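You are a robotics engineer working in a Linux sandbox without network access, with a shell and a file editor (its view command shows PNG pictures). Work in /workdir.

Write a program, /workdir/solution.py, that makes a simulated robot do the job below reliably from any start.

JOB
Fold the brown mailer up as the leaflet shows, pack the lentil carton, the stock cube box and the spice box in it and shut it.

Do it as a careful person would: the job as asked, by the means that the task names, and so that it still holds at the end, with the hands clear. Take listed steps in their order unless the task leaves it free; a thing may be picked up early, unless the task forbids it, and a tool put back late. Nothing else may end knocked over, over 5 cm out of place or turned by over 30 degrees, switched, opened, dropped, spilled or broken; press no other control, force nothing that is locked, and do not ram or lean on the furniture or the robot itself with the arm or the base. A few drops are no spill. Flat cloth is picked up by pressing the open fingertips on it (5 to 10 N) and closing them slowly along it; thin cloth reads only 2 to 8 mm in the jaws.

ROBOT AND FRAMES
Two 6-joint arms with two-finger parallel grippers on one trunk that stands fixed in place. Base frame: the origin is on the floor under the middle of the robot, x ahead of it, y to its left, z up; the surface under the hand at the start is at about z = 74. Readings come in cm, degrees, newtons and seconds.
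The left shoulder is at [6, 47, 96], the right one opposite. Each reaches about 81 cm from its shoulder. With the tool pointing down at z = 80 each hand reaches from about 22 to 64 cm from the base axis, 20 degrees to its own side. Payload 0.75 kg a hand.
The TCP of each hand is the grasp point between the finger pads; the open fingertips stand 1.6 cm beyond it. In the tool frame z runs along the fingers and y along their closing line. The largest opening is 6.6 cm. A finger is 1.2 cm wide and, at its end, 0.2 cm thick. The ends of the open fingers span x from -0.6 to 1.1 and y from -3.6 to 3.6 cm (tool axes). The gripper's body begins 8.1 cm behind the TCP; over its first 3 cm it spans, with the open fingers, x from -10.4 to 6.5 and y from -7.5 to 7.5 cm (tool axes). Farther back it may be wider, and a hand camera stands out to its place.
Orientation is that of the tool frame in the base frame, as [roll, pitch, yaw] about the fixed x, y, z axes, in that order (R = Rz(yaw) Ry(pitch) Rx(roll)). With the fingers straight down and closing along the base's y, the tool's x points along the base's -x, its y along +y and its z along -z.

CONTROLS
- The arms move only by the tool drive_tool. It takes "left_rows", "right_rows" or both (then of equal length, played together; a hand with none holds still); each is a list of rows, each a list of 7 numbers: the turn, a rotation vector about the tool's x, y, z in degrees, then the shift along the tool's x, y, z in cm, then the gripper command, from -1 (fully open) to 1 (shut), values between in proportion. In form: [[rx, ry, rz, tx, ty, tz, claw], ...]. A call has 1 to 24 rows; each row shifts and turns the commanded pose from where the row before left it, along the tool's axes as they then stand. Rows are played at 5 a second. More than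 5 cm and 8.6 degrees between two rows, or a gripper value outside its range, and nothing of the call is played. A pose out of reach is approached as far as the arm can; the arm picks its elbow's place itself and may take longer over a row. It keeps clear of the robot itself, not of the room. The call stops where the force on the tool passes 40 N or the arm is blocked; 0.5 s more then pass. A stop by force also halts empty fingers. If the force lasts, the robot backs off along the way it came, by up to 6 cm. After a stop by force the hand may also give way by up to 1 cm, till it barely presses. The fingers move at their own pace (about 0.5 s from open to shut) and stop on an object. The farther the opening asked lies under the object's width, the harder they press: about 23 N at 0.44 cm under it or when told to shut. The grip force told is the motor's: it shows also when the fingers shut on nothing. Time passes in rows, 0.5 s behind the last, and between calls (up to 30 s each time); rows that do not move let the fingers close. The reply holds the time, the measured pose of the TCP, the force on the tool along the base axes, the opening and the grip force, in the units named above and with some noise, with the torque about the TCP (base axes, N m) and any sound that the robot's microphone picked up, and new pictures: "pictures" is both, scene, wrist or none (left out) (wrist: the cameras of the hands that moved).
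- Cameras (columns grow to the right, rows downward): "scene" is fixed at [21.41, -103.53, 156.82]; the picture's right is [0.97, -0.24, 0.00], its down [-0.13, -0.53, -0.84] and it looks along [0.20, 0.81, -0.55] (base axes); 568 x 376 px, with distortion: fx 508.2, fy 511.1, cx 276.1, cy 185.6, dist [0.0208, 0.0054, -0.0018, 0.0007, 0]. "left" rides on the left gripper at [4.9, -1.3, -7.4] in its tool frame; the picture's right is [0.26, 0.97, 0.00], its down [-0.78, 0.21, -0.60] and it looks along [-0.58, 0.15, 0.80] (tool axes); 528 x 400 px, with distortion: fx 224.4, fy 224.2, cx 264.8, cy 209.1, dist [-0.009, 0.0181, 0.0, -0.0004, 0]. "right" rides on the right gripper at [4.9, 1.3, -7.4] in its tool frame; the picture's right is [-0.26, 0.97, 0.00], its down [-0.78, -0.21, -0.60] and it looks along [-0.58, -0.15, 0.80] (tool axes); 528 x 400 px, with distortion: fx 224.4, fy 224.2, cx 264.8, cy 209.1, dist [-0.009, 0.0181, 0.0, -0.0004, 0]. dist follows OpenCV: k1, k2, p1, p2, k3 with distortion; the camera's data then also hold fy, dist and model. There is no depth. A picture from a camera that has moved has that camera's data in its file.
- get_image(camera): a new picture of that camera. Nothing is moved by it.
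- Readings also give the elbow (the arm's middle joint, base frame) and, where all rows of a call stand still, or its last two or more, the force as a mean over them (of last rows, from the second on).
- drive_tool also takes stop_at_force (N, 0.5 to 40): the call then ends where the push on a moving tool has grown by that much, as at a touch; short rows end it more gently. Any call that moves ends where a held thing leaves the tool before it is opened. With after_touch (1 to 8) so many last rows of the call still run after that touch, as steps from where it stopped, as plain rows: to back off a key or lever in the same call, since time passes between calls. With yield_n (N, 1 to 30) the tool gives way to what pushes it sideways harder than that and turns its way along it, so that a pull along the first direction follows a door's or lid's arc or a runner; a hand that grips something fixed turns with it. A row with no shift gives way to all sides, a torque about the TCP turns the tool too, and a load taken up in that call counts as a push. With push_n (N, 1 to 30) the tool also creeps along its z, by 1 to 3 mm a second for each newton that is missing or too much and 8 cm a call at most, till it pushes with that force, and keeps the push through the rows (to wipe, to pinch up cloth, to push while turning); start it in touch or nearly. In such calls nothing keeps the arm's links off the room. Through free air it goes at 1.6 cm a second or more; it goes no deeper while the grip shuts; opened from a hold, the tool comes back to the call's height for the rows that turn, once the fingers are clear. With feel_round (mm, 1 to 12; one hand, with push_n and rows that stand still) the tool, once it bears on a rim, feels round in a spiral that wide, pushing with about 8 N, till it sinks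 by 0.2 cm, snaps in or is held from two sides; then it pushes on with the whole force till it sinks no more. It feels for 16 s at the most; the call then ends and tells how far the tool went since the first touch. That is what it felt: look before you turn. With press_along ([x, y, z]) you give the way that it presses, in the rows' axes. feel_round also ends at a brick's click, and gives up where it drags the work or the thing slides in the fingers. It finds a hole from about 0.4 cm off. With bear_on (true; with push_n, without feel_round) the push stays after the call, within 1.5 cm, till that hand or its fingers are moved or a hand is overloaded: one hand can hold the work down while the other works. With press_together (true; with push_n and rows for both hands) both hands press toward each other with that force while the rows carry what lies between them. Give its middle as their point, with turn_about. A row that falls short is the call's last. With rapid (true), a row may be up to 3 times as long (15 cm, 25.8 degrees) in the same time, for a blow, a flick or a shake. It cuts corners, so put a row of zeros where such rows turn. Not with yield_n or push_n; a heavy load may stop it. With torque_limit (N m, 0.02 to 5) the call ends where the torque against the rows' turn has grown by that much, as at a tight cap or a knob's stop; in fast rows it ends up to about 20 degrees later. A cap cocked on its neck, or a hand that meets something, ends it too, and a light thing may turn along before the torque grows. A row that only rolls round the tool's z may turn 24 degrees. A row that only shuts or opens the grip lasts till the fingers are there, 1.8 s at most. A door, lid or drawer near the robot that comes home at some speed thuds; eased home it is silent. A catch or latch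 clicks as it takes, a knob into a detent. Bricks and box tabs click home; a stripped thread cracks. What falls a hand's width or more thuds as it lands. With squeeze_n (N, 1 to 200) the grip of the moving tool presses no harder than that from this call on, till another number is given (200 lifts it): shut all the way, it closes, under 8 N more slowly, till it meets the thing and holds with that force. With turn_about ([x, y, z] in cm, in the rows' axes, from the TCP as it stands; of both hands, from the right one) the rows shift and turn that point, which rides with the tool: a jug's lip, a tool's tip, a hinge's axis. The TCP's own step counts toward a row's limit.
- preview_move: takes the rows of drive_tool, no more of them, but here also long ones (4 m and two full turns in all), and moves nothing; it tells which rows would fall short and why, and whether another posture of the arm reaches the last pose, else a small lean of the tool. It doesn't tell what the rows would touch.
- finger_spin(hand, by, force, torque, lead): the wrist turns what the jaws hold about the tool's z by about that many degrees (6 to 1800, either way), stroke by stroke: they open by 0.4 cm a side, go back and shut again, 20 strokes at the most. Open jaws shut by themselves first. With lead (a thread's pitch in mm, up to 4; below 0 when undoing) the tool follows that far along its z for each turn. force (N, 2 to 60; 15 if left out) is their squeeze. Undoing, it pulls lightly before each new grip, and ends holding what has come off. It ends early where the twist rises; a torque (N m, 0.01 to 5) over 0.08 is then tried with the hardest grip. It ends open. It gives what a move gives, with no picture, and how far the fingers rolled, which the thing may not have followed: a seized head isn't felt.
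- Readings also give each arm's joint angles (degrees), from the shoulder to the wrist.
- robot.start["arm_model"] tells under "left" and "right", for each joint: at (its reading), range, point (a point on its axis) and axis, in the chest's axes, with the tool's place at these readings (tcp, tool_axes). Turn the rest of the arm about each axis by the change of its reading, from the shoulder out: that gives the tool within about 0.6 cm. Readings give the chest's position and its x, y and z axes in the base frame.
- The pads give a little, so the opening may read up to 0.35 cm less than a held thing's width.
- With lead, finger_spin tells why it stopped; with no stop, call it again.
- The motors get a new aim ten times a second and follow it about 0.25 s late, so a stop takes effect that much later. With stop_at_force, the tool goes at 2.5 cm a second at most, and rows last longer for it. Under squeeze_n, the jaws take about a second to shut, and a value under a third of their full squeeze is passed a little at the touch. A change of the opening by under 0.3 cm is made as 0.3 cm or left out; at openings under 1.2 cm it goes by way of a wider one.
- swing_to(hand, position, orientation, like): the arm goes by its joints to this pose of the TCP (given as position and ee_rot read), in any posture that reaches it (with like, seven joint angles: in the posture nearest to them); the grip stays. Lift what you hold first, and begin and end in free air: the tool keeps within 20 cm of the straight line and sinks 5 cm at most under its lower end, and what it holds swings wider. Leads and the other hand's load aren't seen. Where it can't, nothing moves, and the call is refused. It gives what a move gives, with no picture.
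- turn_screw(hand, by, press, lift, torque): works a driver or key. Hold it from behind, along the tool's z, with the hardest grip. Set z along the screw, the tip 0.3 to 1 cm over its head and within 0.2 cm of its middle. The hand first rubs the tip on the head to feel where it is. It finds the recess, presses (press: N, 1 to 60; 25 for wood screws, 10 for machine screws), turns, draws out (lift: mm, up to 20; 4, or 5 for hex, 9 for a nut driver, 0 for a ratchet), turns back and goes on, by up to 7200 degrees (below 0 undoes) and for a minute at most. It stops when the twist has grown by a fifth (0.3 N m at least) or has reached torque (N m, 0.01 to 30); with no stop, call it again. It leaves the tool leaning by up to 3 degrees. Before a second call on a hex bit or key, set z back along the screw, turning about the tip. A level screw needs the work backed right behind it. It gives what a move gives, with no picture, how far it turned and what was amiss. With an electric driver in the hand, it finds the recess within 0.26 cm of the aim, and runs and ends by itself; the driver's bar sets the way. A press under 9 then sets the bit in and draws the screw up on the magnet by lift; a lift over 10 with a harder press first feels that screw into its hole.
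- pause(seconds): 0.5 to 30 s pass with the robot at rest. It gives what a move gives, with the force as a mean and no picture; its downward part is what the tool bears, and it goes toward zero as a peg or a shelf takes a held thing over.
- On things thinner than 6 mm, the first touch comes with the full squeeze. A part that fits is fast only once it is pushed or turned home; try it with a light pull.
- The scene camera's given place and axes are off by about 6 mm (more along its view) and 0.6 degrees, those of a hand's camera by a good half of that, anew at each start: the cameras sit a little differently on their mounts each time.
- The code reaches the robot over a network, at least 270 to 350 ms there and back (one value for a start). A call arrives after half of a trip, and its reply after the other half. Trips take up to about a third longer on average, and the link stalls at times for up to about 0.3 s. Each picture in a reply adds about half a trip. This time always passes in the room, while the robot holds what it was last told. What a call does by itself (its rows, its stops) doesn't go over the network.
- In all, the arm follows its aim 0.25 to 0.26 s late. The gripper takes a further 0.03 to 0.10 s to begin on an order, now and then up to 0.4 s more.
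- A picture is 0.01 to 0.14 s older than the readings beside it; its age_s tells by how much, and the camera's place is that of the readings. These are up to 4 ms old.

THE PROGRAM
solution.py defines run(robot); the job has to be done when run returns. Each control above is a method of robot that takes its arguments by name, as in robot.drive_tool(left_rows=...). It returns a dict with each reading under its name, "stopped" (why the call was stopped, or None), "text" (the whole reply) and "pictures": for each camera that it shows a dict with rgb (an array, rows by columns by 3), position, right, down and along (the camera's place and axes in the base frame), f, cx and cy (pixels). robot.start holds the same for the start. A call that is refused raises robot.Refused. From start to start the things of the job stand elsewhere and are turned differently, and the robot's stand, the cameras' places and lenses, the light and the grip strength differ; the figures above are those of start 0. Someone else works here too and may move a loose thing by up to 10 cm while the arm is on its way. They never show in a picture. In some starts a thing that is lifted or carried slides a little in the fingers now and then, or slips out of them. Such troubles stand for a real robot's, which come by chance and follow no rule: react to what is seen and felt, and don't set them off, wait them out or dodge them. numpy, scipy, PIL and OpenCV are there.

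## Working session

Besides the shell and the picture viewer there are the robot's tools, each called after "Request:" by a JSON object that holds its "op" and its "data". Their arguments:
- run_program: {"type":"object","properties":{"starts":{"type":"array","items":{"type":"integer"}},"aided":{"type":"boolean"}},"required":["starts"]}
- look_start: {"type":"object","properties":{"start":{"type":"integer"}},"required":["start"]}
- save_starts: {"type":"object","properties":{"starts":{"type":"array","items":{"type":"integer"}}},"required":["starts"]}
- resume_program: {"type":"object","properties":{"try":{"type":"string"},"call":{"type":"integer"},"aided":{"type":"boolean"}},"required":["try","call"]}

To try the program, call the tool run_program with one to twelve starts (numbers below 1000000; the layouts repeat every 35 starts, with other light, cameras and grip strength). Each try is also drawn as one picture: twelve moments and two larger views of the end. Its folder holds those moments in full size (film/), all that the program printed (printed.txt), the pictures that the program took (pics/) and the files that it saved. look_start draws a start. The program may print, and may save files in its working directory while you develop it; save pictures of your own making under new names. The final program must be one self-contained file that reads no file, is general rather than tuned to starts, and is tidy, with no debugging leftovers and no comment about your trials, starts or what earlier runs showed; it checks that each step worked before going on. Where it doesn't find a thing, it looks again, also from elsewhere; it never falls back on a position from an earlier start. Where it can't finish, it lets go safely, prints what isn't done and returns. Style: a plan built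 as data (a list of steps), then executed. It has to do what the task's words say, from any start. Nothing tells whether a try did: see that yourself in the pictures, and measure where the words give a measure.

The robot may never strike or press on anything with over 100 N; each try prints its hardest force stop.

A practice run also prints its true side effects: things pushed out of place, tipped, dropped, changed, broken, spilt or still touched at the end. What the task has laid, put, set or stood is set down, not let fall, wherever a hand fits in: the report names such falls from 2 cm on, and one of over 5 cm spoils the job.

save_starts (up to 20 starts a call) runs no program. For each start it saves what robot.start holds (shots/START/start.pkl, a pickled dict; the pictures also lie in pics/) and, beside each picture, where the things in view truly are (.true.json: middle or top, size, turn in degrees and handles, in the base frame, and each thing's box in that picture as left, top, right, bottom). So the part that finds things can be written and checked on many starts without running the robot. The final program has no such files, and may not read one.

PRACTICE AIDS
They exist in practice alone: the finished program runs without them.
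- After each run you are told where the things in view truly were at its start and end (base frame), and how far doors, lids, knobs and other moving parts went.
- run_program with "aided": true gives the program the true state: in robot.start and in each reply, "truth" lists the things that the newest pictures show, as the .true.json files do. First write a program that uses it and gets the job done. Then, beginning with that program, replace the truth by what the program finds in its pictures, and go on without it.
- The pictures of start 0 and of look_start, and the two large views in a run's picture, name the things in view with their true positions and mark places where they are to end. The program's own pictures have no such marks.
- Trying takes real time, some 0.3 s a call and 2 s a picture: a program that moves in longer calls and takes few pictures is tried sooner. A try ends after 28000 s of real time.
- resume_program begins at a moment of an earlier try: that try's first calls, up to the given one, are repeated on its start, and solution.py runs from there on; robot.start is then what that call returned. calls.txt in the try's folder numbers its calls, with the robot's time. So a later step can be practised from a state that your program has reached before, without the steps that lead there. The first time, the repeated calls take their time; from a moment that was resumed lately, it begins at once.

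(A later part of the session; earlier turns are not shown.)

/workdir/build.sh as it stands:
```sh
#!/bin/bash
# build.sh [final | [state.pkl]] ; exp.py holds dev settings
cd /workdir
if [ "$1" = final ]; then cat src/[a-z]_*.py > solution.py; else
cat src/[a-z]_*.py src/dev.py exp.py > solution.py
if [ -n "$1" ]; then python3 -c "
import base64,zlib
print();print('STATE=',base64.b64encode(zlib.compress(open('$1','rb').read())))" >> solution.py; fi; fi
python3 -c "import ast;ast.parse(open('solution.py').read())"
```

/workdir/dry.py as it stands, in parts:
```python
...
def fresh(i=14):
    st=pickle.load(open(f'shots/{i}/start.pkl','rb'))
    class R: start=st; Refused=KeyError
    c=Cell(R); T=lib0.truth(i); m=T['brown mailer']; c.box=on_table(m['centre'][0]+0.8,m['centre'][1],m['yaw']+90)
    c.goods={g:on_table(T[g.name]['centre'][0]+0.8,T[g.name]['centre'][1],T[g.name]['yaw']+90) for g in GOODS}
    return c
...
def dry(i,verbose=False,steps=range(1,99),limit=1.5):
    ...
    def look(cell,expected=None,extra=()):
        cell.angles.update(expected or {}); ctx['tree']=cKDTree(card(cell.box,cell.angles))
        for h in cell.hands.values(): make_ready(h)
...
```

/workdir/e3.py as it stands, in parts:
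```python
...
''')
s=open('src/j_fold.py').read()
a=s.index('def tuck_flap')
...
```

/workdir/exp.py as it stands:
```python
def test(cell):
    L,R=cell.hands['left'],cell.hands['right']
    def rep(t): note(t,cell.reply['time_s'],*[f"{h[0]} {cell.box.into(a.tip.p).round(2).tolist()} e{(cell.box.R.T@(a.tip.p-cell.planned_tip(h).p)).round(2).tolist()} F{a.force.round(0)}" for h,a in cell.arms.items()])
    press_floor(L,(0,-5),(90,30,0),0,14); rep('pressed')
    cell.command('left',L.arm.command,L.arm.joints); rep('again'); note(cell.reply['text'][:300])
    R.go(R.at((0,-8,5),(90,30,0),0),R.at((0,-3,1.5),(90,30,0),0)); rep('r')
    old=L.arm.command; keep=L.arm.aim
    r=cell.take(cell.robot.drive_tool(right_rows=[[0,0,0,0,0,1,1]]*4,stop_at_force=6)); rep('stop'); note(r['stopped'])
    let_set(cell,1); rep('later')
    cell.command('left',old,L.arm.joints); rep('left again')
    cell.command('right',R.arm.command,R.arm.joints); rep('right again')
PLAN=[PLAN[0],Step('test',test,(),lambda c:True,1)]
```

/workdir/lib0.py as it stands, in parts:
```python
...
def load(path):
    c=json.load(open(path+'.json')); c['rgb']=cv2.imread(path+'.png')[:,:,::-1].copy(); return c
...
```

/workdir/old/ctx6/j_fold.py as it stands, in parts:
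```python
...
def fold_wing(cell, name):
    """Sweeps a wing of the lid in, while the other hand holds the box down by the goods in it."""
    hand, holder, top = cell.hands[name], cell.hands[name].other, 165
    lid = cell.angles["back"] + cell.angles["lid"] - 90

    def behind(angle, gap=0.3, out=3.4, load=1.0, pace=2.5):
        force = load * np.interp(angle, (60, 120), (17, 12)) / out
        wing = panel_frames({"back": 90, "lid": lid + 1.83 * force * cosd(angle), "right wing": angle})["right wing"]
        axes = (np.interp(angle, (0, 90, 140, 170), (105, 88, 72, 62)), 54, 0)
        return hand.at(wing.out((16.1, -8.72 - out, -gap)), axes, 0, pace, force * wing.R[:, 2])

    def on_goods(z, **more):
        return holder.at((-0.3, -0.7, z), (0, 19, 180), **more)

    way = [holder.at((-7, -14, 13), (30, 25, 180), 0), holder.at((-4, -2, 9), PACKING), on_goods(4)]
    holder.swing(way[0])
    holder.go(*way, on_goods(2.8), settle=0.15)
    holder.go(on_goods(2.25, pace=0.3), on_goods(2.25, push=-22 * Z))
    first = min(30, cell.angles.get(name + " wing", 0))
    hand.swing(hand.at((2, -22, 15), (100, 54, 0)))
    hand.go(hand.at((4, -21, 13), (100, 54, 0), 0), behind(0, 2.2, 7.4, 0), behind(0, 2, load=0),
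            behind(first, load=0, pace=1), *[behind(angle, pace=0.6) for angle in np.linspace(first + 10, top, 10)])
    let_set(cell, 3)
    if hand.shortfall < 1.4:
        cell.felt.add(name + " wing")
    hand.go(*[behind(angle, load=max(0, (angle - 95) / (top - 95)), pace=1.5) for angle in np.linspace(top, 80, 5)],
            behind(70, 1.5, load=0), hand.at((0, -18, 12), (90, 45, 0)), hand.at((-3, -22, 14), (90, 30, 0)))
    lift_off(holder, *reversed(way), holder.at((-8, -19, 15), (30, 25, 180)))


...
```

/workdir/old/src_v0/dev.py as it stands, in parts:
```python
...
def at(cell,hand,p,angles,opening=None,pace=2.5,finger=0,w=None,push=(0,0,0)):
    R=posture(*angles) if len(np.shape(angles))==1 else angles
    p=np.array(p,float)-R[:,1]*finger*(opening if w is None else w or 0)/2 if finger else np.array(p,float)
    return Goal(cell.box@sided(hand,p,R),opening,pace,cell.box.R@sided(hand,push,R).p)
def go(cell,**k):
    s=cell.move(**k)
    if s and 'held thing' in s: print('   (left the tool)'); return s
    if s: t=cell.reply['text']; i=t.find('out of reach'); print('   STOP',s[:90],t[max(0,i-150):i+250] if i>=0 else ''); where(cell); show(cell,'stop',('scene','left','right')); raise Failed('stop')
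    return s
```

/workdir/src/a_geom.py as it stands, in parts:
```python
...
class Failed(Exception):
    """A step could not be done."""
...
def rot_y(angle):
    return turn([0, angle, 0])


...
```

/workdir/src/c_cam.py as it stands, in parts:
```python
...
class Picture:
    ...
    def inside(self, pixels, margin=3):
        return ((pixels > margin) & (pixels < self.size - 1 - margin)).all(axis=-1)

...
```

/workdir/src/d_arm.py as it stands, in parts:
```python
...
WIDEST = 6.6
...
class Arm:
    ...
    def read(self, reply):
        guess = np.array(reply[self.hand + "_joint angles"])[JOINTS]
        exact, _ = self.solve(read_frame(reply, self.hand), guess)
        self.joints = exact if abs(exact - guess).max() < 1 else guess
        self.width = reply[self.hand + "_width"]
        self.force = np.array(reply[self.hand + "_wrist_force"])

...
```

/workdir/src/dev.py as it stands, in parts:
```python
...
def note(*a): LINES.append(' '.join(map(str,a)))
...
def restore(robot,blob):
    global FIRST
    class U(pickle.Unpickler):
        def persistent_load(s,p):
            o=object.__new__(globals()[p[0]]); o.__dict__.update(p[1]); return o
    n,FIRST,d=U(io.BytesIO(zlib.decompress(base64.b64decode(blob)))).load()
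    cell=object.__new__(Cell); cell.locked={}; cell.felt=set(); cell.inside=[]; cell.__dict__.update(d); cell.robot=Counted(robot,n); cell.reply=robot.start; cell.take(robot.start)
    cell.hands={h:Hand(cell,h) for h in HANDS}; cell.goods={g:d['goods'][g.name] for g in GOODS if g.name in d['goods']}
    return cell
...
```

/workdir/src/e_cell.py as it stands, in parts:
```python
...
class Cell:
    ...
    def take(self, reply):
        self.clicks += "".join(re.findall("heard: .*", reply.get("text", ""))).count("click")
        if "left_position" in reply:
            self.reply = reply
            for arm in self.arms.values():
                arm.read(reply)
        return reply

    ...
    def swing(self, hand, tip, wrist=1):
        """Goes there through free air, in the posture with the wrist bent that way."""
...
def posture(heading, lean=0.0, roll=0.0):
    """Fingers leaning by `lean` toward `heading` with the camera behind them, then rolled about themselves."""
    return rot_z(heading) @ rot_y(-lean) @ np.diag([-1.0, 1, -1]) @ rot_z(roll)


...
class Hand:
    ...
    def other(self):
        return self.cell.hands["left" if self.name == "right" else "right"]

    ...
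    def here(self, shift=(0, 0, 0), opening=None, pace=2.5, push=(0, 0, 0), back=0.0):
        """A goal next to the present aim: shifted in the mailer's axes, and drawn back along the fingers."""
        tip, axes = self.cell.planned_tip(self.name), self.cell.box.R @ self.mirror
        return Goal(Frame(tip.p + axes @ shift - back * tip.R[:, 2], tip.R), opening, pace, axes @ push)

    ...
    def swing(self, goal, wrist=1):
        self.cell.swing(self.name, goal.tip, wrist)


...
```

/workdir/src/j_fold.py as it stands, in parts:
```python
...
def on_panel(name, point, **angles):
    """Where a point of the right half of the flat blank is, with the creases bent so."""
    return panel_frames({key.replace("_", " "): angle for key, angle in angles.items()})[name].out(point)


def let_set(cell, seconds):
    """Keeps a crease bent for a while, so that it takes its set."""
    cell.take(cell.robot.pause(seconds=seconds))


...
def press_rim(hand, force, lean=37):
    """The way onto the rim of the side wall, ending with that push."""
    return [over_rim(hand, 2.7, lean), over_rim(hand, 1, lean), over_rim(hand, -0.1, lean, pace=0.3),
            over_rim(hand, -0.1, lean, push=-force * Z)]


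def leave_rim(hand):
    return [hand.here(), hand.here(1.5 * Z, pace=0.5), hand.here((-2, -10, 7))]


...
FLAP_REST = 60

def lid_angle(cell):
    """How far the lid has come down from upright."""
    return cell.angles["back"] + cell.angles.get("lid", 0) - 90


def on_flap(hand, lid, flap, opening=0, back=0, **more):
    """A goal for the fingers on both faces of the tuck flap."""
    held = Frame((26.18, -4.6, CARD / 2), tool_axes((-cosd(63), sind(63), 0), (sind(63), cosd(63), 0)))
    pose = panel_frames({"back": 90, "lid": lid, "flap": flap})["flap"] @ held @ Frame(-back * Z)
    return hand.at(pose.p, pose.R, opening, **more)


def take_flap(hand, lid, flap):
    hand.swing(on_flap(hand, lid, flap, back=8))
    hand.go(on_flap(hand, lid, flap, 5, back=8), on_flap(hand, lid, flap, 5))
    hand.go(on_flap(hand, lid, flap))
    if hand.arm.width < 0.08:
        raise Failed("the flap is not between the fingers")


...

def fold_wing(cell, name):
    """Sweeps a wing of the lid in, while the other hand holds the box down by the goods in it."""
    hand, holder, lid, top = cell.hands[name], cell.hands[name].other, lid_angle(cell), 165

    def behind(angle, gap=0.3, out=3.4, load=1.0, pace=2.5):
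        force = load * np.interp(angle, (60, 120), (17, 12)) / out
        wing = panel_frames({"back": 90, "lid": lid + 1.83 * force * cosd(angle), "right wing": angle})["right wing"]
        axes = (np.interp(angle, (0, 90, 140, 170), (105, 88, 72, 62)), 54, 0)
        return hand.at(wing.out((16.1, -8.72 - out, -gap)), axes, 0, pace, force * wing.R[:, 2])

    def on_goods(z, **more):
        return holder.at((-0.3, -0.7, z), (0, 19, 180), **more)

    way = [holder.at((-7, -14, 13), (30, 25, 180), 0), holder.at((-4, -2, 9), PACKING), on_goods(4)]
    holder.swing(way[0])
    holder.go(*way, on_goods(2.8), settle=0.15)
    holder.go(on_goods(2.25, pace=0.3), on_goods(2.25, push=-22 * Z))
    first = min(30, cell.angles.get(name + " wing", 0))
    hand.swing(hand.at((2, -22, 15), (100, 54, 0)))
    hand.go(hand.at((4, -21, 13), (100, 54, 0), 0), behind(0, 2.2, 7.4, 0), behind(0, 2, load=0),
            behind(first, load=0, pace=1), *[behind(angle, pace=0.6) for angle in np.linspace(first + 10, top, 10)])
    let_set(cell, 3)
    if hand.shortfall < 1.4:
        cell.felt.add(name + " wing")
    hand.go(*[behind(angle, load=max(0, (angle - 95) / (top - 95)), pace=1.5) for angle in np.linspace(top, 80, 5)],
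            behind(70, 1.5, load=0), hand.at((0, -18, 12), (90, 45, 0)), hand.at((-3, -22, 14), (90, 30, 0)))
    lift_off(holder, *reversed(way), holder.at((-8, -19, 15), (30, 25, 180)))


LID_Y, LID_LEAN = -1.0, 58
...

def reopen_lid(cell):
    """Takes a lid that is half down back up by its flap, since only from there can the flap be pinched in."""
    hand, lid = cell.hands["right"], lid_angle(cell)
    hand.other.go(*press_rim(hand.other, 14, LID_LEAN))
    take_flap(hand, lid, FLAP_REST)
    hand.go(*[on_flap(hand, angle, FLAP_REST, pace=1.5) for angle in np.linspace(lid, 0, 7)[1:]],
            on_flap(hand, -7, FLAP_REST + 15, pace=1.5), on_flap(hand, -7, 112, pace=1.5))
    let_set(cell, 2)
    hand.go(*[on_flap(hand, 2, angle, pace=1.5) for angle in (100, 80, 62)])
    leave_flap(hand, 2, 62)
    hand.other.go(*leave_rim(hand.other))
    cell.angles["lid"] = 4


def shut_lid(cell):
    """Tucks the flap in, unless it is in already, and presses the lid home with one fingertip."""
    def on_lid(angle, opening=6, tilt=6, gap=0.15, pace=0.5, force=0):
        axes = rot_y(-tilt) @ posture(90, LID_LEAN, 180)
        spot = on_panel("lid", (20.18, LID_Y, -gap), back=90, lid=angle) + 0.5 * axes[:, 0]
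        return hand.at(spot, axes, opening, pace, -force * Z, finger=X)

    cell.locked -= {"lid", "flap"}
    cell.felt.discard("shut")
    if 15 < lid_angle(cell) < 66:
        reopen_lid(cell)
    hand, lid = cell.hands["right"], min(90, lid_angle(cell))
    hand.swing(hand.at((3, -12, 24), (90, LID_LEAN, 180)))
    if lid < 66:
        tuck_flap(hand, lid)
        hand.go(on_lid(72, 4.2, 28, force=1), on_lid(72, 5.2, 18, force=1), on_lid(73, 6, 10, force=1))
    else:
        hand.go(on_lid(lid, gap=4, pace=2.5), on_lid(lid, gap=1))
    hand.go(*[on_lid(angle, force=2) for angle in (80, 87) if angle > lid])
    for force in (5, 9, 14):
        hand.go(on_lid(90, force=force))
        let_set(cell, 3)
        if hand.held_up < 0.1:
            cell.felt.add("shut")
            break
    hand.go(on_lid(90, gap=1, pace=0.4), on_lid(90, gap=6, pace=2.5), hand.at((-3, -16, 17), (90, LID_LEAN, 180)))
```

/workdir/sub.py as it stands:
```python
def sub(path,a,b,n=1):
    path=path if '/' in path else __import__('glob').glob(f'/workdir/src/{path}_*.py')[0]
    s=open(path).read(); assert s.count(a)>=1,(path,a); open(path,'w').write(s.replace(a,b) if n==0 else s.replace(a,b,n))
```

```bash
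cd /workdir && python3 - <<'EOF'
from sub import sub
sub('j','''    if 15 < lid_angle(cell) < 66:
        reopen_lid(cell)
    hand, lid = cell.hands["right"], min(90, lid_angle(cell))
    hand.swing(hand.at((3, -12, 24), (90, LID_LEAN, 180)))
    if lid < 66:
''','''    tucked = lid_angle(cell) > (56 if cell.angles["flap"] > 85 else 66)
    if not tucked and lid_angle(cell) > 15:
        reopen_lid(cell)
    hand, lid = cell.hands["right"], min(90, lid_angle(cell))
    hand.swing(hand.at((3, -12, 24), (90, LID_LEAN, 180)))
    if not tucked:
''')
sub('j','for angle in (80, 87) if angle > lid]','for angle in (72, 80, 87) if angle > max(lid, 73 * (not tucked))]')
sub('j','for angle in (72, 80, 87) if angle > max(lid, 73 * (not tucked))]','for angle in (80, 87) if angle > lid]')
sub('j','if hand.held_up < 0.1:','if hand.held_up < 0:')
sub('src/dev.py','cell.locked={}','cell.locked=set()')
import pickle
P={i:pickle.load(open(f'shots/{i}/start.pkl','rb'))['left_position'][0] for i in range(100,112)}
open('exp.py','w').write(f'''TRACE={{'tuck_flap','shut_lid','reopen_lid'}}
FORCE={ {P[i]:i%2 for i in range(100,106)} }
_show=show
def show(cell,tag,cams=()): _show(cell,tag,('scene',*[c for c in cams if c!='scene' and tag=='fail']))
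_tuck=tuck_flap; ONCE=[]
def tuck_flap(hand,lid):
    x=hand.cell.robot.start['left_position'][0]; mode=[m for k,m in FORCE.items() if abs(k-x)<0.03]
    if ONCE or not mode:
        if ONCE: TRACE.add('split')
        return _tuck(hand,lid)
    ONCE.append(1); note('  FORCED'); hand.cell.felt.add('lid')
    axes=rot_y(-28)@posture(90,LID_LEAN,180)
    hand.go(*[hand.at(on_panel("lid",(20.18,LID_Y,-g),back=90,lid=a)+0.5*axes[:,0],axes,0,1.2,finger=X) for a,g in ((0,6),(0,2),(15,.2),(30,.2),(45,.2),(60,.2),(72,.2))])
    if mode[0]: raise Failed('forced')
''')
print(P)
EOF
./build.sh; sed -i 's/cell.angles.update(expected or {}); ctx/cell.angles.update(expected or {}); ctx/' dry.py; python3 - <<'EOF'
import dry,numpy as np
G=dry.G
G['Hand'].held_up=property(lambda s:-0.3)
def again(cell):
    cell.angles['lid']=54; cell.angles['flap']=55; G['shut_lid'](cell)
G['PLAN'].append(G['PLAN'][-1]._replace(action=again)); 
dry.dry(14,False,range(1,99))
EOF
```

```text
{100: 31.79, 101: 33.22, 102: 45.65, 103: 33.09, 104: 36.79, 105: 32.7, 106: 43.67, 107: 32.51, 108: 33.31, 109: 38.95, 110: 33.92, 111: 31.35}
14 8 lift the left back ear  l.j2:4.0[1441]
14 9 raise the back wall  l.j6:4.8[1471] l.cam-card:0.1[1480]
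14 10 slide the blank outward  l.rail-card:0.1[1409] l.wrist-card:0.1[1409] l.stalk-card:0.1[1411] r.rail-card:0.1[1411] r.stalk-card:0.3[1409] r.wrist-card:0.6[1409]
14 11 raise the front wall  r.cam-card:0.3[1478] r.stalk-card:0.3[1478]
14 12 fold the right ears in  r.stalk-card:0.5[1498] r.rail-card:0.5[1498]
14 13 fold the left ears in  l.stalk-card:0.3[1498] l.rail-card:0.4[1498]
14 15 roll the left side in  l.rail-lenti:0.7[1559] l.stalk-card:0.3[1573] hands:0.8[1573]
14 17 roll the right side in  r.stalk-card:0.2[1573]
14 22 make room between them False r.finger-lenti:0.0[1310] r.finger-stock:0.0[1310] hands:2.2[1310]
14 23 pack the spice box  r.finger-lenti:0.0[1187] r.finger-stock:0.0[1187]
14 26 fold the left wing in  r.finger-spice:0.0[1675] hands:2.4[1678]
14 27 fold the right wing in  l.finger-lenti:0.2[1675] l.finger-spice:0.0[1675] hands:2.4[1678]
14 28 set the box straight  card-lenti:0.1[] card-stock:0.1[] card-spice:0.1[]
14 29 shut the lid  r.rail-card:0.1[1769] r.cam-card:0.5[1725]
14 30 shut the lid  r.finger~-platform:-1.5[675] r.rail~-platform:0.4[675] r.cam~-platform:-1.0[675] r.wrist~-hub:0.0[675] r.wrist~-platform:-2.7[675] r.rail~-table:-0.5[675] r.rail-table:-0.5[1631] r.cam-platform:-0.1[1631] r.wrist-platform:-2.7[1631] r.wrist-hub:0.0[1631]
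```

```bash
cd /workdir && cat > e4.py <<'EOF'
s=open('src/j_fold.py').read()
a=s.index('def take_flap'); b=s.index('def fold_wing')
s=s[:a]+'''def crease_flap(hand, lid, flap):
    """Shuts the fingers that stand round the flap, sets the lid upright, creases the flap and lets go."""
    top = 116
    hand.go(on_flap(hand, lid, flap))
    if hand.arm.width < 0.08:
        raise Failed("the flap is not between the fingers")
    if lid > 0:
        hand.go(*[on_flap(hand, angle, flap, pace=1.5) for angle in np.linspace(lid, -7, 4)])
        let_set(hand.cell, 3)
    hand.go(*[on_flap(hand, min(angle / 3, 3), angle, pace=1.5, push=1.2 * X)
              for angle in np.linspace(flap, top, 9)[1:]])
    let_set(hand.cell, 2)
    if hand.arm.width < 0.08:
        raise Failed("the flap has slid out of the fingers")
    hand.go(*[on_flap(hand, 2, angle, pace=1.5) for angle in np.linspace(top, 62, 5)[1:]])
    hand.go(on_flap(hand, 2, 62, 3))
    hand.go(on_flap(hand, 2, 62, 3, back=6), hand.here((-3, -8, 0), back=6))


def bend_flap(cell):
    """Takes the tuck flap by its faces and creases it toward the inside."""
    hand, flap = cell.hands["right"], cell.angles.get("flap", 0)
    hand.other.go(*press_rim(hand.other, 12))
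    hand.swing(on_flap(hand, 0, flap, back=8))
    hand.go(on_flap(hand, 0, flap, 5, back=8), on_flap(hand, 0, flap, 5))
    crease_flap(hand, 0, flap)
    cell.locked.add("flap")
    cell.felt.add("flap")
    hand.other.go(*leave_rim(hand.other))


'''+s[b:]
a=s.index('def reopen_lid'); b=s.index('def shut_lid')
s=s[:a]+'''def reopen_lid(cell):
    """Lifts a lid that is half down by its flap, since only on an upright lid can the flap be pinched in."""
    def round_flap(lid, **more):
        return on_flap(hand, lid, 80 - lid, WIDEST, pace=1.5, **more)

    hand, low = cell.hands["right"], lid_angle(cell) + 6
    hand.other.go(*press_rim(hand.other, 14, LID_LEAN))
    hand.swing(round_flap(20, back=7))
    hand.go(round_flap(low, back=6), *map(round_flap, np.linspace(low, 20, 5)))
    crease_flap(hand, 20, FLAP_REST)
    hand.other.go(*leave_rim(hand.other))
    cell.angles["lid"] = 4


'''+s[b:]
s=s.replace('''    hand, holder, lid, top = cell.hands[name], cell.hands[name].other, lid_angle(cell), 165
''','''    hand, holder, top = cell.hands[name], cell.hands[name].other, 165
''').replace('"lid": lid + 1.83 * force','"lid": 1.83 * force')
a=s.index('def lid_angle'); b=s.index('def on_flap')
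s=s[:a]+s[b:]
s=s.replace('lid_angle(cell)','cell.angles["lid"]')
open('src/j_fold.py','w').write(s)
EOF
python3 e4.py; sed -i "s/TRACE={'tuck_flap','shut_lid','reopen_lid'}/TRACE={'tuck_flap','shut_lid','reopen_lid'}/" exp.py; cat > t31.py <<'EOF'
import dry,numpy as np,sys
G=dry.G
G['Hand'].held_up=property(lambda s:-0.3)
def again(cell,a):
    cell.angles['lid']=a; cell.angles['flap']=55; G['shut_lid'](cell)
P=G['PLAN'][-1]
for a in (54,64,30): G['PLAN'].append(P._replace(action=again,arguments=(a,)))
dry.dry(14,False,range(1,99))
EOF
python3 t31.py | tail -5; ./build.sh
```

```text
14 27 fold the right wing in  l.finger-lenti:0.2[1671] l.finger-spice:0.0[1671] hands:2.4[1674]
14 28 set the box straight  card-lenti:0.1[] card-stock:0.1[] card-spice:0.1[]
14 29 shut the lid  r.rail-card:0.1[1765] r.cam-card:0.5[1721]
14 30 shut the lid  r.j4:2.8[1740] r.wrist-platform:0.4[1740]
14 31 shut the lid  r.wrist-platform:-1.3[1740] r.j4:1.2[1740] r.rail-platform:0.4[1740] r.cam-platform:0.6[1740]
```

```bash
cd /workdir && python3 - <<'EOF'
from sub import sub
sub('j','hand, low = cell.hands["right"], cell.angles["lid"] + 6','hand, low = cell.hands["right"], min(59, cell.angles["lid"] + 6)')
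sub('j','round_flap(low, back=6)','round_flap(low, back=5)')
EOF
python3 t31.py | tail -3; ./build.sh
```

```text
14 29 shut the lid  r.rail-card:0.1[1765] r.cam-card:0.5[1721]
14 30 shut the lid  r.j4:3.0[1740] r.wrist-platform:0.5[1740]
14 31 shut the lid  r.j4:3.0[1740] r.wrist-platform:0.5[1740]
```

Request:
{"op": "run_program", "data": {"starts": [100,101,102,103,104,105,106,107,108,109,110,111], "aided": true}}

```text
start 100: the program ran to its end; ended at 1743 s after 952 calls; force stops 0; side effects: none; picture: runs/075_start100/film.png
truly, at the start (base frame, cm): brown mailer middle [30.8, 0.0, 74.1], turned -113.0 degrees; lentil carton middle [42.0, 25.5, 74.9], turned -116.0 degrees; brown mailer inside top [31.1, -0.2, 74.3], turned -113.0 degrees; stock cube box middle [54.9, 18.8, 74.9], turned -66.0 degrees; spice box middle [52.2, -23.8, 74.9], turned -127.0 degrees; brown mailer right back ear middle [34.0, -14.5, 74.1], turned to 0.0 degrees (shut 90.0, open 0.0); brown mailer right outer wall middle [25.8, -11.7, 74.1], turned to -0.0 degrees (shut 90.0, open 0.0); brown mailer right wall top middle [24.5, -14.7, 74.1], turned to 0.0 degrees (shut 90.0, open 0.0); brown mailer right lid wing middle [42.7, -16.9, 74.1], turned to 0.0 degrees (shut 90.0, open 0.0); brown mailer right inner wall middle [23.2, -17.6, 74.1], turned to 0.0 degrees (shut 90.0, open 0.0); brown mailer back wall middle [38.9, -3.5, 74.1], turned to -0.0 degrees (shut 90.0, open 0.0); brown mailer lid middle [46.8, -6.9, 74.1], turned to -0.0 degrees (shut 90.0, open 0.0); brown mailer right front ear middle [18.0, -7.7, 74.1], turned to -0.0 degrees (shut 90.0, open 0.0); brown mailer left front ear middle [27.6, 14.5, 74.1], turned to -0.0 degrees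 (shut 90.0, open 0.0); brown mailer left wall top middle [37.1, 14.7, 74.1], turned to 0.0 degrees (shut 90.0, open 0.0); brown mailer left outer wall middle [35.8, 11.7, 74.1], turned to -0.0 degrees (shut 90.0, open 0.0)
truly, at the end (base frame, cm): brown mailer middle [32.5, 3.3, 74.1], turned -141.0 degrees; lentil carton middle [36.4, 5.9, 75.2], turned -144.0 degrees; stock cube box middle [29.0, -0.2, 75.2], turned -143.0 degrees; spice box middle [32.1, 3.4, 75.2], turned -144.0 degrees; brown mailer right lid wing middle [27.4, -3.7, 84.9], turned to 98.6 degrees (shut 90.0, open 0.0); brown mailer right wall top middle [25.1, -2.7, 80.0], turned to 82.6 degrees (shut 90.0, open 0.0); brown mailer right outer wall middle [24.9, -2.9, 77.1], turned to 89.6 degrees (shut 90.0, open 0.0); brown mailer right inner wall middle [25.4, -2.5, 77.2], turned to 96.6 degrees (shut 90.0, open 0.0); brown mailer lid middle [35.2, 0.0, 85.4], turned to 18.0 degrees (shut 90.0, open 0.0); brown mailer tuck flap middle [32.5, 3.3, 91.0], turned to 69.5 degrees (shut 90.0, open 0.0); brown mailer back wall middle [36.2, -1.4, 77.1], turned to 89.6 degrees (shut 90.0, open 0.0); brown mailer front wall middle [28.8, 7.9, 77.0], turned to 89.8 degrees (shut 90.0, open 0.0); brown mailer left wall top middle [39.9, 9.2, 79.9], turned to 93.3 degrees (shut 90.0, open 0.0); brown mailer left lid wing middle [40.6, 7.0, 84.9], turned to 93.2 degrees (shut 90.0, open 0.0); brown mailer left inner wall middle [39.6, 9.0, 77.1], turned to 85.9 degrees (shut 90.0, open 0.0); brown mailer left outer wall middle [40.2, 9.4, 77.1], turned to 89.5 degrees (shut 90.0, open 0.0)
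truly, parts that move: brown mailer right back ear turns from 90 (shut) to 0 (open) degrees: 0 at the start, -18.2 to 161.6 on the way, 89.5 at the end; brown mailer right outer wall turns from 90 (shut) to 0 (open) degrees: -0 at the start, -0.2 to 90.5 on the way, 89.6 at the end; brown mailer right wall top turns from 90 (shut) to 0 (open) degrees: 0 at the start, -0.2 to 98.2 on the way, 82.6 at the end; brown mailer right lid wing turns from 90 (shut) to 0 (open) degrees: 0 at the start, -3.4 to 170.7 on the way, 98.6 at the end; brown mailer right inner wall turns from 90 (shut) to 0 (open) degrees: 0 at the start, 0 to 110.1 on the way, 96.6 at the end; brown mailer back wall turns from 90 (shut) to 0 (open) degrees: -0 at the start, -0 to 149.8 on the way, 89.6 at the end; brown mailer lid turns from 90 (shut) to 0 (open) degrees: -0 at the start, -5.1 to 38.9 on the way, 18 at the end; brown mailer right front ear turns from 90 (shut) to 0 (open) degrees: -0 at the start, -37.4 to 160 on the way, 89.5 at the end
FAILED at 29 shut the lid: a pose was out of reach

start 101: the program ran to its end; ended at 1821 s after 961 calls; force stops 0; side effects: none; picture: runs/075_start101/film.png
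truly, at the start (base frame, cm): brown mailer middle [33.7, -4.3, 74.1], turned -92.0 degrees; lentil carton middle [49.2, 29.7, 74.9], turned -79.0 degrees; brown mailer inside top [34.1, -4.4, 74.3], turned -92.0 degrees; stock cube box middle [55.6, 17.4, 74.9], turned -89.0 degrees; spice box middle [52.9, -26.2, 74.9], turned -94.0 degrees; brown mailer left wall top middle [34.4, 11.6, 74.1], turned to 0.0 degrees (shut 90.0, open 0.0); brown mailer left outer wall middle [34.2, 8.4, 74.1], turned to -0.0 degrees (shut 90.0, open 0.0); brown mailer left inner wall middle [34.5, 14.8, 74.1], turned to 0.0 degrees (shut 90.0, open 0.0); brown mailer left front ear middle [25.5, 8.1, 74.1], turned to -0.0 degrees (shut 90.0, open 0.0); brown mailer left back ear middle [42.9, 7.4, 74.1], turned to 0.0 degrees (shut 90.0, open 0.0); brown mailer right outer wall middle [33.2, -17.1, 74.1], turned to -0.0 degrees (shut 90.0, open 0.0); brown mailer right wall top middle [33.1, -20.3, 74.1], turned to 0.0 degrees (shut 90.0, open 0.0); brown mailer right front ear middle [24.6, -16.1, 74.1], turned to -0.0 degrees (shut 90.0, open 0.0); brown mailer right inner wall middle [32.9, -23.5, 74.1], turned to 0.0 degrees (shut 90.0, open 0.0); brown mailer right back ear middle [41.9, -16.8, 74.1], turned to 0.0 degrees (shut 90.0, open 0.0); brown mailer front wall middle [25.0, -4.0, 74.1], turned to 0.0 degrees (shut 90.0, open 0.0)
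truly, at the end (base frame, cm): brown mailer middle [38.6, 0.8, 74.1], turned -98.0 degrees; lentil carton middle [39.3, 5.4, 75.2], turned -97.0 degrees; spice box middle [38.9, 0.4, 75.2], turned -99.0 degrees; brown mailer right wall top middle [37.4, -8.7, 80.0], turned to 83.2 degrees (shut 90.0, open 0.0); brown mailer right lid wing middle [37.1, -7.6, 79.9], turned to 96.4 degrees (shut 90.0, open 0.0); brown mailer left wall top middle [39.9, 10.2, 80.0], turned to 85.6 degrees (shut 90.0, open 0.0); brown mailer right outer wall middle [37.4, -9.0, 77.1], turned to 89.6 degrees (shut 90.0, open 0.0); brown mailer left lid wing middle [39.3, 9.3, 79.9], turned to 94.2 degrees (shut 90.0, open 0.0); brown mailer left outer wall middle [39.9, 10.5, 77.1], turned to 89.5 degrees (shut 90.0, open 0.0); brown mailer tuck flap middle [33.4, 1.5, 81.2], turned to 102.7 degrees (shut 90.0, open 0.0); eight-sided hub middle [26.0, -38.5, 77.9], turned -90.0 degrees; brown mailer lid middle [39.0, 0.7, 81.9], turned to 69.3 degrees (shut 90.0, open 0.0); brown mailer front wall middle [32.8, 1.6, 77.0], turned to 89.6 degrees (shut 90.0, open 0.0); marble foot middle [40.0, -38.5, 76.7], turned -90.0 degrees; brown mailer back wall middle [44.4, 0.0, 77.1], turned to 91.2 degrees (shut 90.0, open 0.0); yoghurt maker cover middle [34.2, 56.0, 79.6], turned 180.0 degrees
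truly, parts that move: brown mailer left wall top turns from 90 (shut) to 0 (open) degrees: 0 at the start, 0 to 98.6 on the way, 85.6 at the end; brown mailer left outer wall turns from 90 (shut) to 0 (open) degrees: -0 at the start, -0.2 to 90.6 on the way, 89.5 at the end; brown mailer left inner wall turns from 90 (shut) to 0 (open) degrees: 0 at the start, 0 to 108.8 on the way, 93.7 at the end; brown mailer left front ear turns from 90 (shut) to 0 (open) degrees: -0 at the start, -31.8 to 165.5 on the way, 90.1 at the end; brown mailer left back ear turns from 90 (shut) to 0 (open) degrees: 0 at the start, -40.1 to 162.9 on the way, 90 at the end; brown mailer right outer wall turns from 90 (shut) to 0 (open) degrees: -0 at the start, -0.2 to 90.5 on the way, 89.6 at the end; brown mailer right wall top turns from 90 (shut) to 0 (open) degrees: 0 at the start, 0 to 98.2 on the way, 83.2 at the end; brown mailer right front ear turns from 90 (shut) to 0 (open) degrees: -0 at the start, -36.6 to 158 on the way, 89.5 at the end
FAILED at 29 shut the lid: the right hand cannot reach [34.6  1.2 82. ]

start 102: the program ran to its end; ended at 1758 s after 943 calls; force stops 0; side effects: none; picture: runs/075_start102/film.png
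truly, at the start (base frame, cm): brown mailer middle [33.4, -4.3, 74.1], turned -90.0 degrees; lentil carton middle [46.1, 32.3, 74.9], turned -57.0 degrees; brown mailer inside top [33.8, -4.3, 74.3], turned -90.0 degrees; stock cube box middle [54.4, 18.4, 74.9], turned -71.0 degrees; spice box middle [59.8, -19.1, 74.9], turned -61.0 degrees; brown mailer right outer wall middle [33.3, -17.0, 74.1], turned to -0.0 degrees (shut 90.0, open 0.0); brown mailer right wall top middle [33.3, -20.3, 74.1], turned to 0.0 degrees (shut 90.0, open 0.0); brown mailer right front ear middle [24.6, -16.3, 74.1], turned to -0.0 degrees (shut 90.0, open 0.0); brown mailer right back ear middle [42.0, -16.4, 74.1], turned to 0.0 degrees (shut 90.0, open 0.0); brown mailer right inner wall middle [33.3, -23.4, 74.1], turned to 0.0 degrees (shut 90.0, open 0.0); brown mailer front wall middle [24.6, -4.2, 74.1], turned to 0.0 degrees (shut 90.0, open 0.0); brown mailer back wall middle [42.2, -4.3, 74.1], turned to -0.0 degrees (shut 90.0, open 0.0); brown mailer left inner wall middle [33.5, 14.9, 74.1], turned to 0.0 degrees (shut 90.0, open 0.0); brown mailer left wall top middle [33.5, 11.7, 74.1], turned to 0.0 degrees (shut 90.0, open 0.0); brown mailer left back ear middle [42.1, 7.8, 74.1], turned to 0.0 degrees (shut 90.0, open 0.0); brown mailer right lid wing middle [50.9, -15.2, 74.1], turned to 0.0 degrees (shut 90.0, open 0.0)
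truly, at the end (base frame, cm): brown mailer middle [34.3, 4.3, 74.1], turned -112.0 degrees; lentil carton middle [36.5, 8.5, 75.2], turned -115.0 degrees; brown mailer inside top [34.7, 4.2, 74.3], turned -112.0 degrees; stock cube box middle [34.1, -1.5, 75.2], turned -112.0 degrees; spice box middle [34.3, 3.6, 75.2], turned -115.0 degrees; brown mailer right lid wing middle [33.5, -4.6, 85.3], turned to 94.7 degrees (shut 90.0, open 0.0); brown mailer right wall top middle [30.7, -4.5, 80.0], turned to 83.5 degrees (shut 90.0, open 0.0); brown mailer left front ear middle [34.9, 14.4, 77.0], turned to 89.5 degrees (shut 90.0, open 0.0); brown mailer left wall top middle [37.9, 13.1, 79.9], turned to 93.6 degrees (shut 90.0, open 0.0); brown mailer left lid wing middle [40.0, 11.3, 85.3], turned to 92.5 degrees (shut 90.0, open 0.0); brown mailer right outer wall middle [30.6, -4.8, 77.1], turned to 89.6 degrees (shut 90.0, open 0.0); brown mailer right inner wall middle [30.9, -4.1, 77.2], turned to 95.8 degrees (shut 90.0, open 0.0); brown mailer left outer wall middle [38.1, 13.4, 77.1], turned to 89.5 degrees (shut 90.0, open 0.0); brown mailer left inner wall middle [37.8, 12.8, 77.1], turned to 85.7 degrees (shut 90.0, open 0.0); brown mailer tuck flap middle [35.3, 3.9, 91.7], turned to 66.5 degrees (shut 90.0, open 0.0); brown mailer front wall middle [28.8, 6.6, 77.0], turned to 89.1 degrees (shut 90.0, open 0.0)
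truly, parts that move: brown mailer right outer wall turns from 90 (shut) to 0 (open) degrees: -0 at the start, -0.3 to 90.6 on the way, 89.6 at the end; brown mailer right wall top turns from 90 (shut) to 0 (open) degrees: 0 at the start, 0 to 99.1 on the way, 83.5 at the end; brown mailer right front ear turns from 90 (shut) to 0 (open) degrees: -0 at the start, -37 to 162.8 on the way, 89.5 at the end; brown mailer right back ear turns from 90 (shut) to 0 (open) degrees: 0 at the start, -18 to 158.6 on the way, 89.5 at the end; brown mailer right inner wall turns from 90 (shut) to 0 (open) degrees: 0 at the start, 0 to 108.1 on the way, 95.8 at the end; brown mailer front wall turns from 90 (shut) to 0 (open) degrees: 0 at the start, 0 to 149.1 on the way, 89.1 at the end; brown mailer back wall turns from 90 (shut) to 0 (open) degrees: -0 at the start, -0 to 149.7 on the way, 90.4 at the end; brown mailer left inner wall turns from 90 (shut) to 0 (open) degrees: 0 at the start, 0 to 110.7 on the way, 85.7 at the end
FAILED at 29 shut the lid: the right hand cannot reach [32.7  3.3 87.1]

start 103: the program ran to its end; ended at 1832 s after 988 calls; force stops 0; side effects: none; picture: runs/075_start103/film.png
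truly, at the start (base frame, cm): brown mailer middle [33.5, -8.6, 74.1], turned -77.0 degrees; lentil carton middle [45.6, 31.2, 74.9], turned -105.0 degrees; brown mailer inside top [33.9, -8.5, 74.3], turned -77.0 degrees; stock cube box middle [60.9, 12.3, 74.9], turned -82.0 degrees; spice box middle [49.2, -25.1, 74.9], turned -88.0 degrees; brown mailer left inner wall middle [29.3, 10.1, 74.1], turned to 0.0 degrees (shut 90.0, open 0.0); brown mailer left wall top middle [30.0, 7.0, 74.1], turned to 0.0 degrees (shut 90.0, open 0.0); brown mailer left outer wall middle [30.7, 3.9, 74.1], turned to -0.0 degrees (shut 90.0, open 0.0); brown mailer left back ear middle [39.3, 5.1, 74.1], turned to 0.0 degrees (shut 90.0, open 0.0); brown mailer left front ear middle [22.4, 1.3, 74.1], turned to -0.0 degrees (shut 90.0, open 0.0); brown mailer front wall middle [25.0, -10.5, 74.1], turned to 0.0 degrees (shut 90.0, open 0.0); brown mailer right outer wall middle [36.3, -21.0, 74.1], turned to -0.0 degrees (shut 90.0, open 0.0); brown mailer left lid wing middle [48.3, 5.9, 74.1], turned to 0.0 degrees (shut 90.0, open 0.0); brown mailer right front ear middle [27.7, -22.3, 74.1], turned to -0.0 degrees (shut 90.0, open 0.0); brown mailer right wall top middle [37.0, -24.2, 74.1], turned to 0.0 degrees (shut 90.0, open 0.0); brown mailer back wall middle [42.1, -6.6, 74.1], turned to -0.0 degrees (shut 90.0, open 0.0)
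truly, at the end (base frame, cm): brown mailer middle [33.9, -3.4, 74.1], turned -138.0 degrees; lentil carton middle [38.0, -0.6, 75.2], turned -138.0 degrees; stock cube box middle [31.0, -7.4, 75.2], turned -137.0 degrees; spice box middle [33.7, -3.3, 75.2], turned -140.0 degrees; brown mailer right lid wing middle [28.8, -10.8, 84.9], turned to 89.2 degrees (shut 90.0, open 0.0); brown mailer right wall top middle [26.8, -9.8, 80.0], turned to 83.7 degrees (shut 90.0, open 0.0); brown mailer right outer wall middle [26.6, -10.0, 77.1], turned to 89.5 degrees (shut 90.0, open 0.0); brown mailer right inner wall middle [27.1, -9.5, 77.2], turned to 95.6 degrees (shut 90.0, open 0.0); brown mailer tuck flap middle [33.9, -3.3, 91.1], turned to 66.6 degrees (shut 90.0, open 0.0); brown mailer lid middle [36.7, -6.5, 85.4], turned to 17.9 degrees (shut 90.0, open 0.0); brown mailer back wall middle [37.9, -7.8, 77.1], turned to 89.6 degrees (shut 90.0, open 0.0); eight-sided hub middle [26.0, -38.5, 77.9], turned -90.0 degrees; brown mailer front wall middle [29.9, 1.0, 77.0], turned to 89.8 degrees (shut 90.0, open 0.0); brown mailer left lid wing middle [41.7, 0.7, 84.9], turned to 94.4 degrees (shut 90.0, open 0.0); brown mailer left front ear middle [38.7, 5.4, 76.9], turned to 89.6 degrees (shut 90.0, open 0.0); brown mailer left wall top middle [41.0, 3.0, 80.0], turned to 82.6 degrees (shut 90.0, open 0.0)
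truly, parts that move: brown mailer left inner wall turns from 90 (shut) to 0 (open) degrees: 0 at the start, 0 to 110.1 on the way, 96.6 at the end; brown mailer left wall top turns from 90 (shut) to 0 (open) degrees: 0 at the start, -0.3 to 98.8 on the way, 82.6 at the end; brown mailer left outer wall turns from 90 (shut) to 0 (open) degrees: -0 at the start, -0.2 to 90.6 on the way, 89.6 at the end; brown mailer left back ear turns from 90 (shut) to 0 (open) degrees: 0 at the start, -39.7 to 162.2 on the way, 89.5 at the end; brown mailer left front ear turns from 90 (shut) to 0 (open) degrees: -0 at the start, -36 to 167.5 on the way, 89.6 at the end; brown mailer front wall turns from 90 (shut) to 0 (open) degrees: 0 at the start, 0 to 150.1 on the way, 89.8 at the end; brown mailer right outer wall turns from 90 (shut) to 0 (open) degrees: -0 at the start, -0.2 to 90.5 on the way, 89.5 at the end; brown mailer left lid wing turns from 90 (shut) to 0 (open) degrees: 0 at the start, 0 to 163.5 on the way, 94.4 at the end
FAILED at 29 shut the lid: a pose was out of reach

start 104: the program ran to its end; ended at 1683 s after 931 calls; force stops 0; side effects: none; picture: runs/075_start104/film.png
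truly, at the start (base frame, cm): brown mailer middle [36.0, 1.8, 74.1], turned -99.0 degrees; lentil carton middle [41.9, 32.1, 74.9], turned -119.0 degrees; brown mailer inside top [36.4, 1.7, 74.3], turned -99.0 degrees; stock cube box middle [54.1, 24.4, 74.9], turned -91.0 degrees; spice box middle [57.5, -21.5, 74.9], turned -82.0 degrees; brown mailer right outer wall middle [34.1, -10.8, 74.1], turned to -0.0 degrees (shut 90.0, open 0.0); brown mailer right wall top middle [33.6, -14.0, 74.1], turned to 0.0 degrees (shut 90.0, open 0.0); brown mailer right front ear middle [25.6, -8.9, 74.1], turned to -0.0 degrees (shut 90.0, open 0.0); brown mailer right back ear middle [42.7, -11.5, 74.1], turned to 0.0 degrees (shut 90.0, open 0.0); brown mailer front wall middle [27.3, 3.1, 74.1], turned to 0.0 degrees (shut 90.0, open 0.0); brown mailer back wall middle [44.7, 0.5, 74.1], turned to -0.0 degrees (shut 90.0, open 0.0); brown mailer right inner wall middle [33.1, -17.2, 74.1], turned to 0.0 degrees (shut 90.0, open 0.0); brown mailer right lid wing middle [51.7, -11.5, 74.1], turned to 0.0 degrees (shut 90.0, open 0.0); brown mailer lid middle [53.2, -0.8, 74.1], turned to -0.0 degrees (shut 90.0, open 0.0); brown mailer left inner wall middle [38.8, 20.7, 74.1], turned to 0.0 degrees (shut 90.0, open 0.0); brown mailer left outer wall middle [37.9, 14.4, 74.1], turned to -0.0 degrees (shut 90.0, open 0.0)
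truly, at the end (base frame, cm): brown mailer right wall top middle [38.9, -8.8, 80.0], turned to 83.6 degrees (shut 90.0, open 0.0); brown mailer left wall top middle [39.9, 10.2, 80.0], turned to 82.6 degrees (shut 90.0, open 0.0); brown mailer right outer wall middle [38.9, -9.1, 77.1], turned to 89.6 degrees (shut 90.0, open 0.0); brown mailer left outer wall middle [39.9, 10.6, 77.1], turned to 89.6 degrees (shut 90.0, open 0.0); brown mailer right inner wall middle [38.9, -8.4, 77.2], turned to 95.7 degrees (shut 90.0, open 0.0); brown mailer right lid wing middle [39.0, -7.7, 77.6], turned to 96.9 degrees (shut 90.0, open 0.0); brown mailer left inner wall middle [39.8, 9.9, 77.2], turned to 96.6 degrees (shut 90.0, open 0.0); brown mailer left lid wing middle [39.8, 9.3, 77.6], turned to 93.4 degrees (shut 90.0, open 0.0); eight-sided hub middle [26.0, -38.5, 77.9], turned -90.0 degrees; brown mailer lid middle [39.4, 0.7, 79.7], turned to 91.1 degrees (shut 90.0, open 0.0); brown mailer front wall middle [33.5, 1.0, 77.0], turned to 89.2 degrees (shut 90.0, open 0.0); brown mailer tuck flap middle [33.8, 1.0, 76.9], turned to 88.4 degrees (shut 90.0, open 0.0); marble foot middle [40.0, -38.5, 76.7], turned -90.0 degrees; brown mailer back wall middle [45.2, 0.4, 77.1], turned to 91.2 degrees (shut 90.0, open 0.0); yoghurt maker cover middle [34.2, 56.0, 79.6], turned 180.0 degrees; square post middle [54.5, -43.0, 75.2], turned -98.0 degrees
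truly, parts that move: brown mailer right outer wall turns from 90 (shut) to 0 (open) degrees: -0 at the start, -0.2 to 90.5 on the way, 89.6 at the end; brown mailer right wall top turns from 90 (shut) to 0 (open) degrees: 0 at the start, -0.2 to 98.4 on the way, 83.6 at the end; brown mailer right front ear turns from 90 (shut) to 0 (open) degrees: -0 at the start, -35.9 to 159.6 on the way, 89.5 at the end; brown mailer right back ear turns from 90 (shut) to 0 (open) degrees: 0 at the start, -13.2 to 161.5 on the way, 89.5 at the end; brown mailer front wall turns from 90 (shut) to 0 (open) degrees: 0 at the start, 0 to 148.6 on the way, 89.2 at the end; brown mailer back wall turns from 90 (shut) to 0 (open) degrees: -0 at the start, -0.1 to 148.1 on the way, 91.2 at the end; brown mailer right inner wall turns from 90 (shut) to 0 (open) degrees: 0 at the start, 0 to 109.6 on the way, 95.7 at the end; brown mailer right lid wing turns from 90 (shut) to 0 (open) degrees: 0 at the start, -1.6 to 168.5 on the way, 96.9 at the end
done

start 105: the program ran to its end; ended at 1702 s after 969 calls; force stops 0; side effects: none; picture: runs/075_start105/film.png
truly, at the start (base frame, cm): brown mailer middle [33.6, -3.4, 74.1], turned -93.0 degrees; lentil carton middle [42.1, 25.1, 74.9], turned -101.0 degrees; brown mailer inside top [34.0, -3.4, 74.3], turned -93.0 degrees; stock cube box middle [47.4, 14.7, 74.9], turned -113.0 degrees; spice box middle [50.0, -24.7, 74.9], turned -75.0 degrees; brown mailer left wall top middle [34.4, 12.6, 74.1], turned to 0.0 degrees (shut 90.0, open 0.0); brown mailer left inner wall middle [34.6, 15.8, 74.1], turned to 0.0 degrees (shut 90.0, open 0.0); brown mailer left outer wall middle [34.3, 9.4, 74.1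], turned to -0.0 degrees (shut 90.0, open 0.0); brown mailer left front ear middle [25.6, 9.1, 74.1], turned to -0.0 degrees (shut 90.0, open 0.0); brown mailer left back ear middle [42.9, 8.3, 74.1], turned to 0.0 degrees (shut 90.0, open 0.0); brown mailer front wall middle [24.9, -2.9, 74.1], turned to 0.0 degrees (shut 90.0, open 0.0); brown mailer right front ear middle [24.4, -15.0, 74.1], turned to -0.0 degrees (shut 90.0, open 0.0); brown mailer back wall middle [42.4, -3.8, 74.1], turned to -0.0 degrees (shut 90.0, open 0.0); brown mailer left lid wing middle [51.7, 6.5, 74.1], turned to 0.0 degrees (shut 90.0, open 0.0); brown mailer right outer wall middle [33.0, -16.1, 74.1], turned to -0.0 degrees (shut 90.0, open 0.0); brown mailer right wall top middle [32.8, -19.4, 74.1], turned to 0.0 degrees (shut 90.0, open 0.0)
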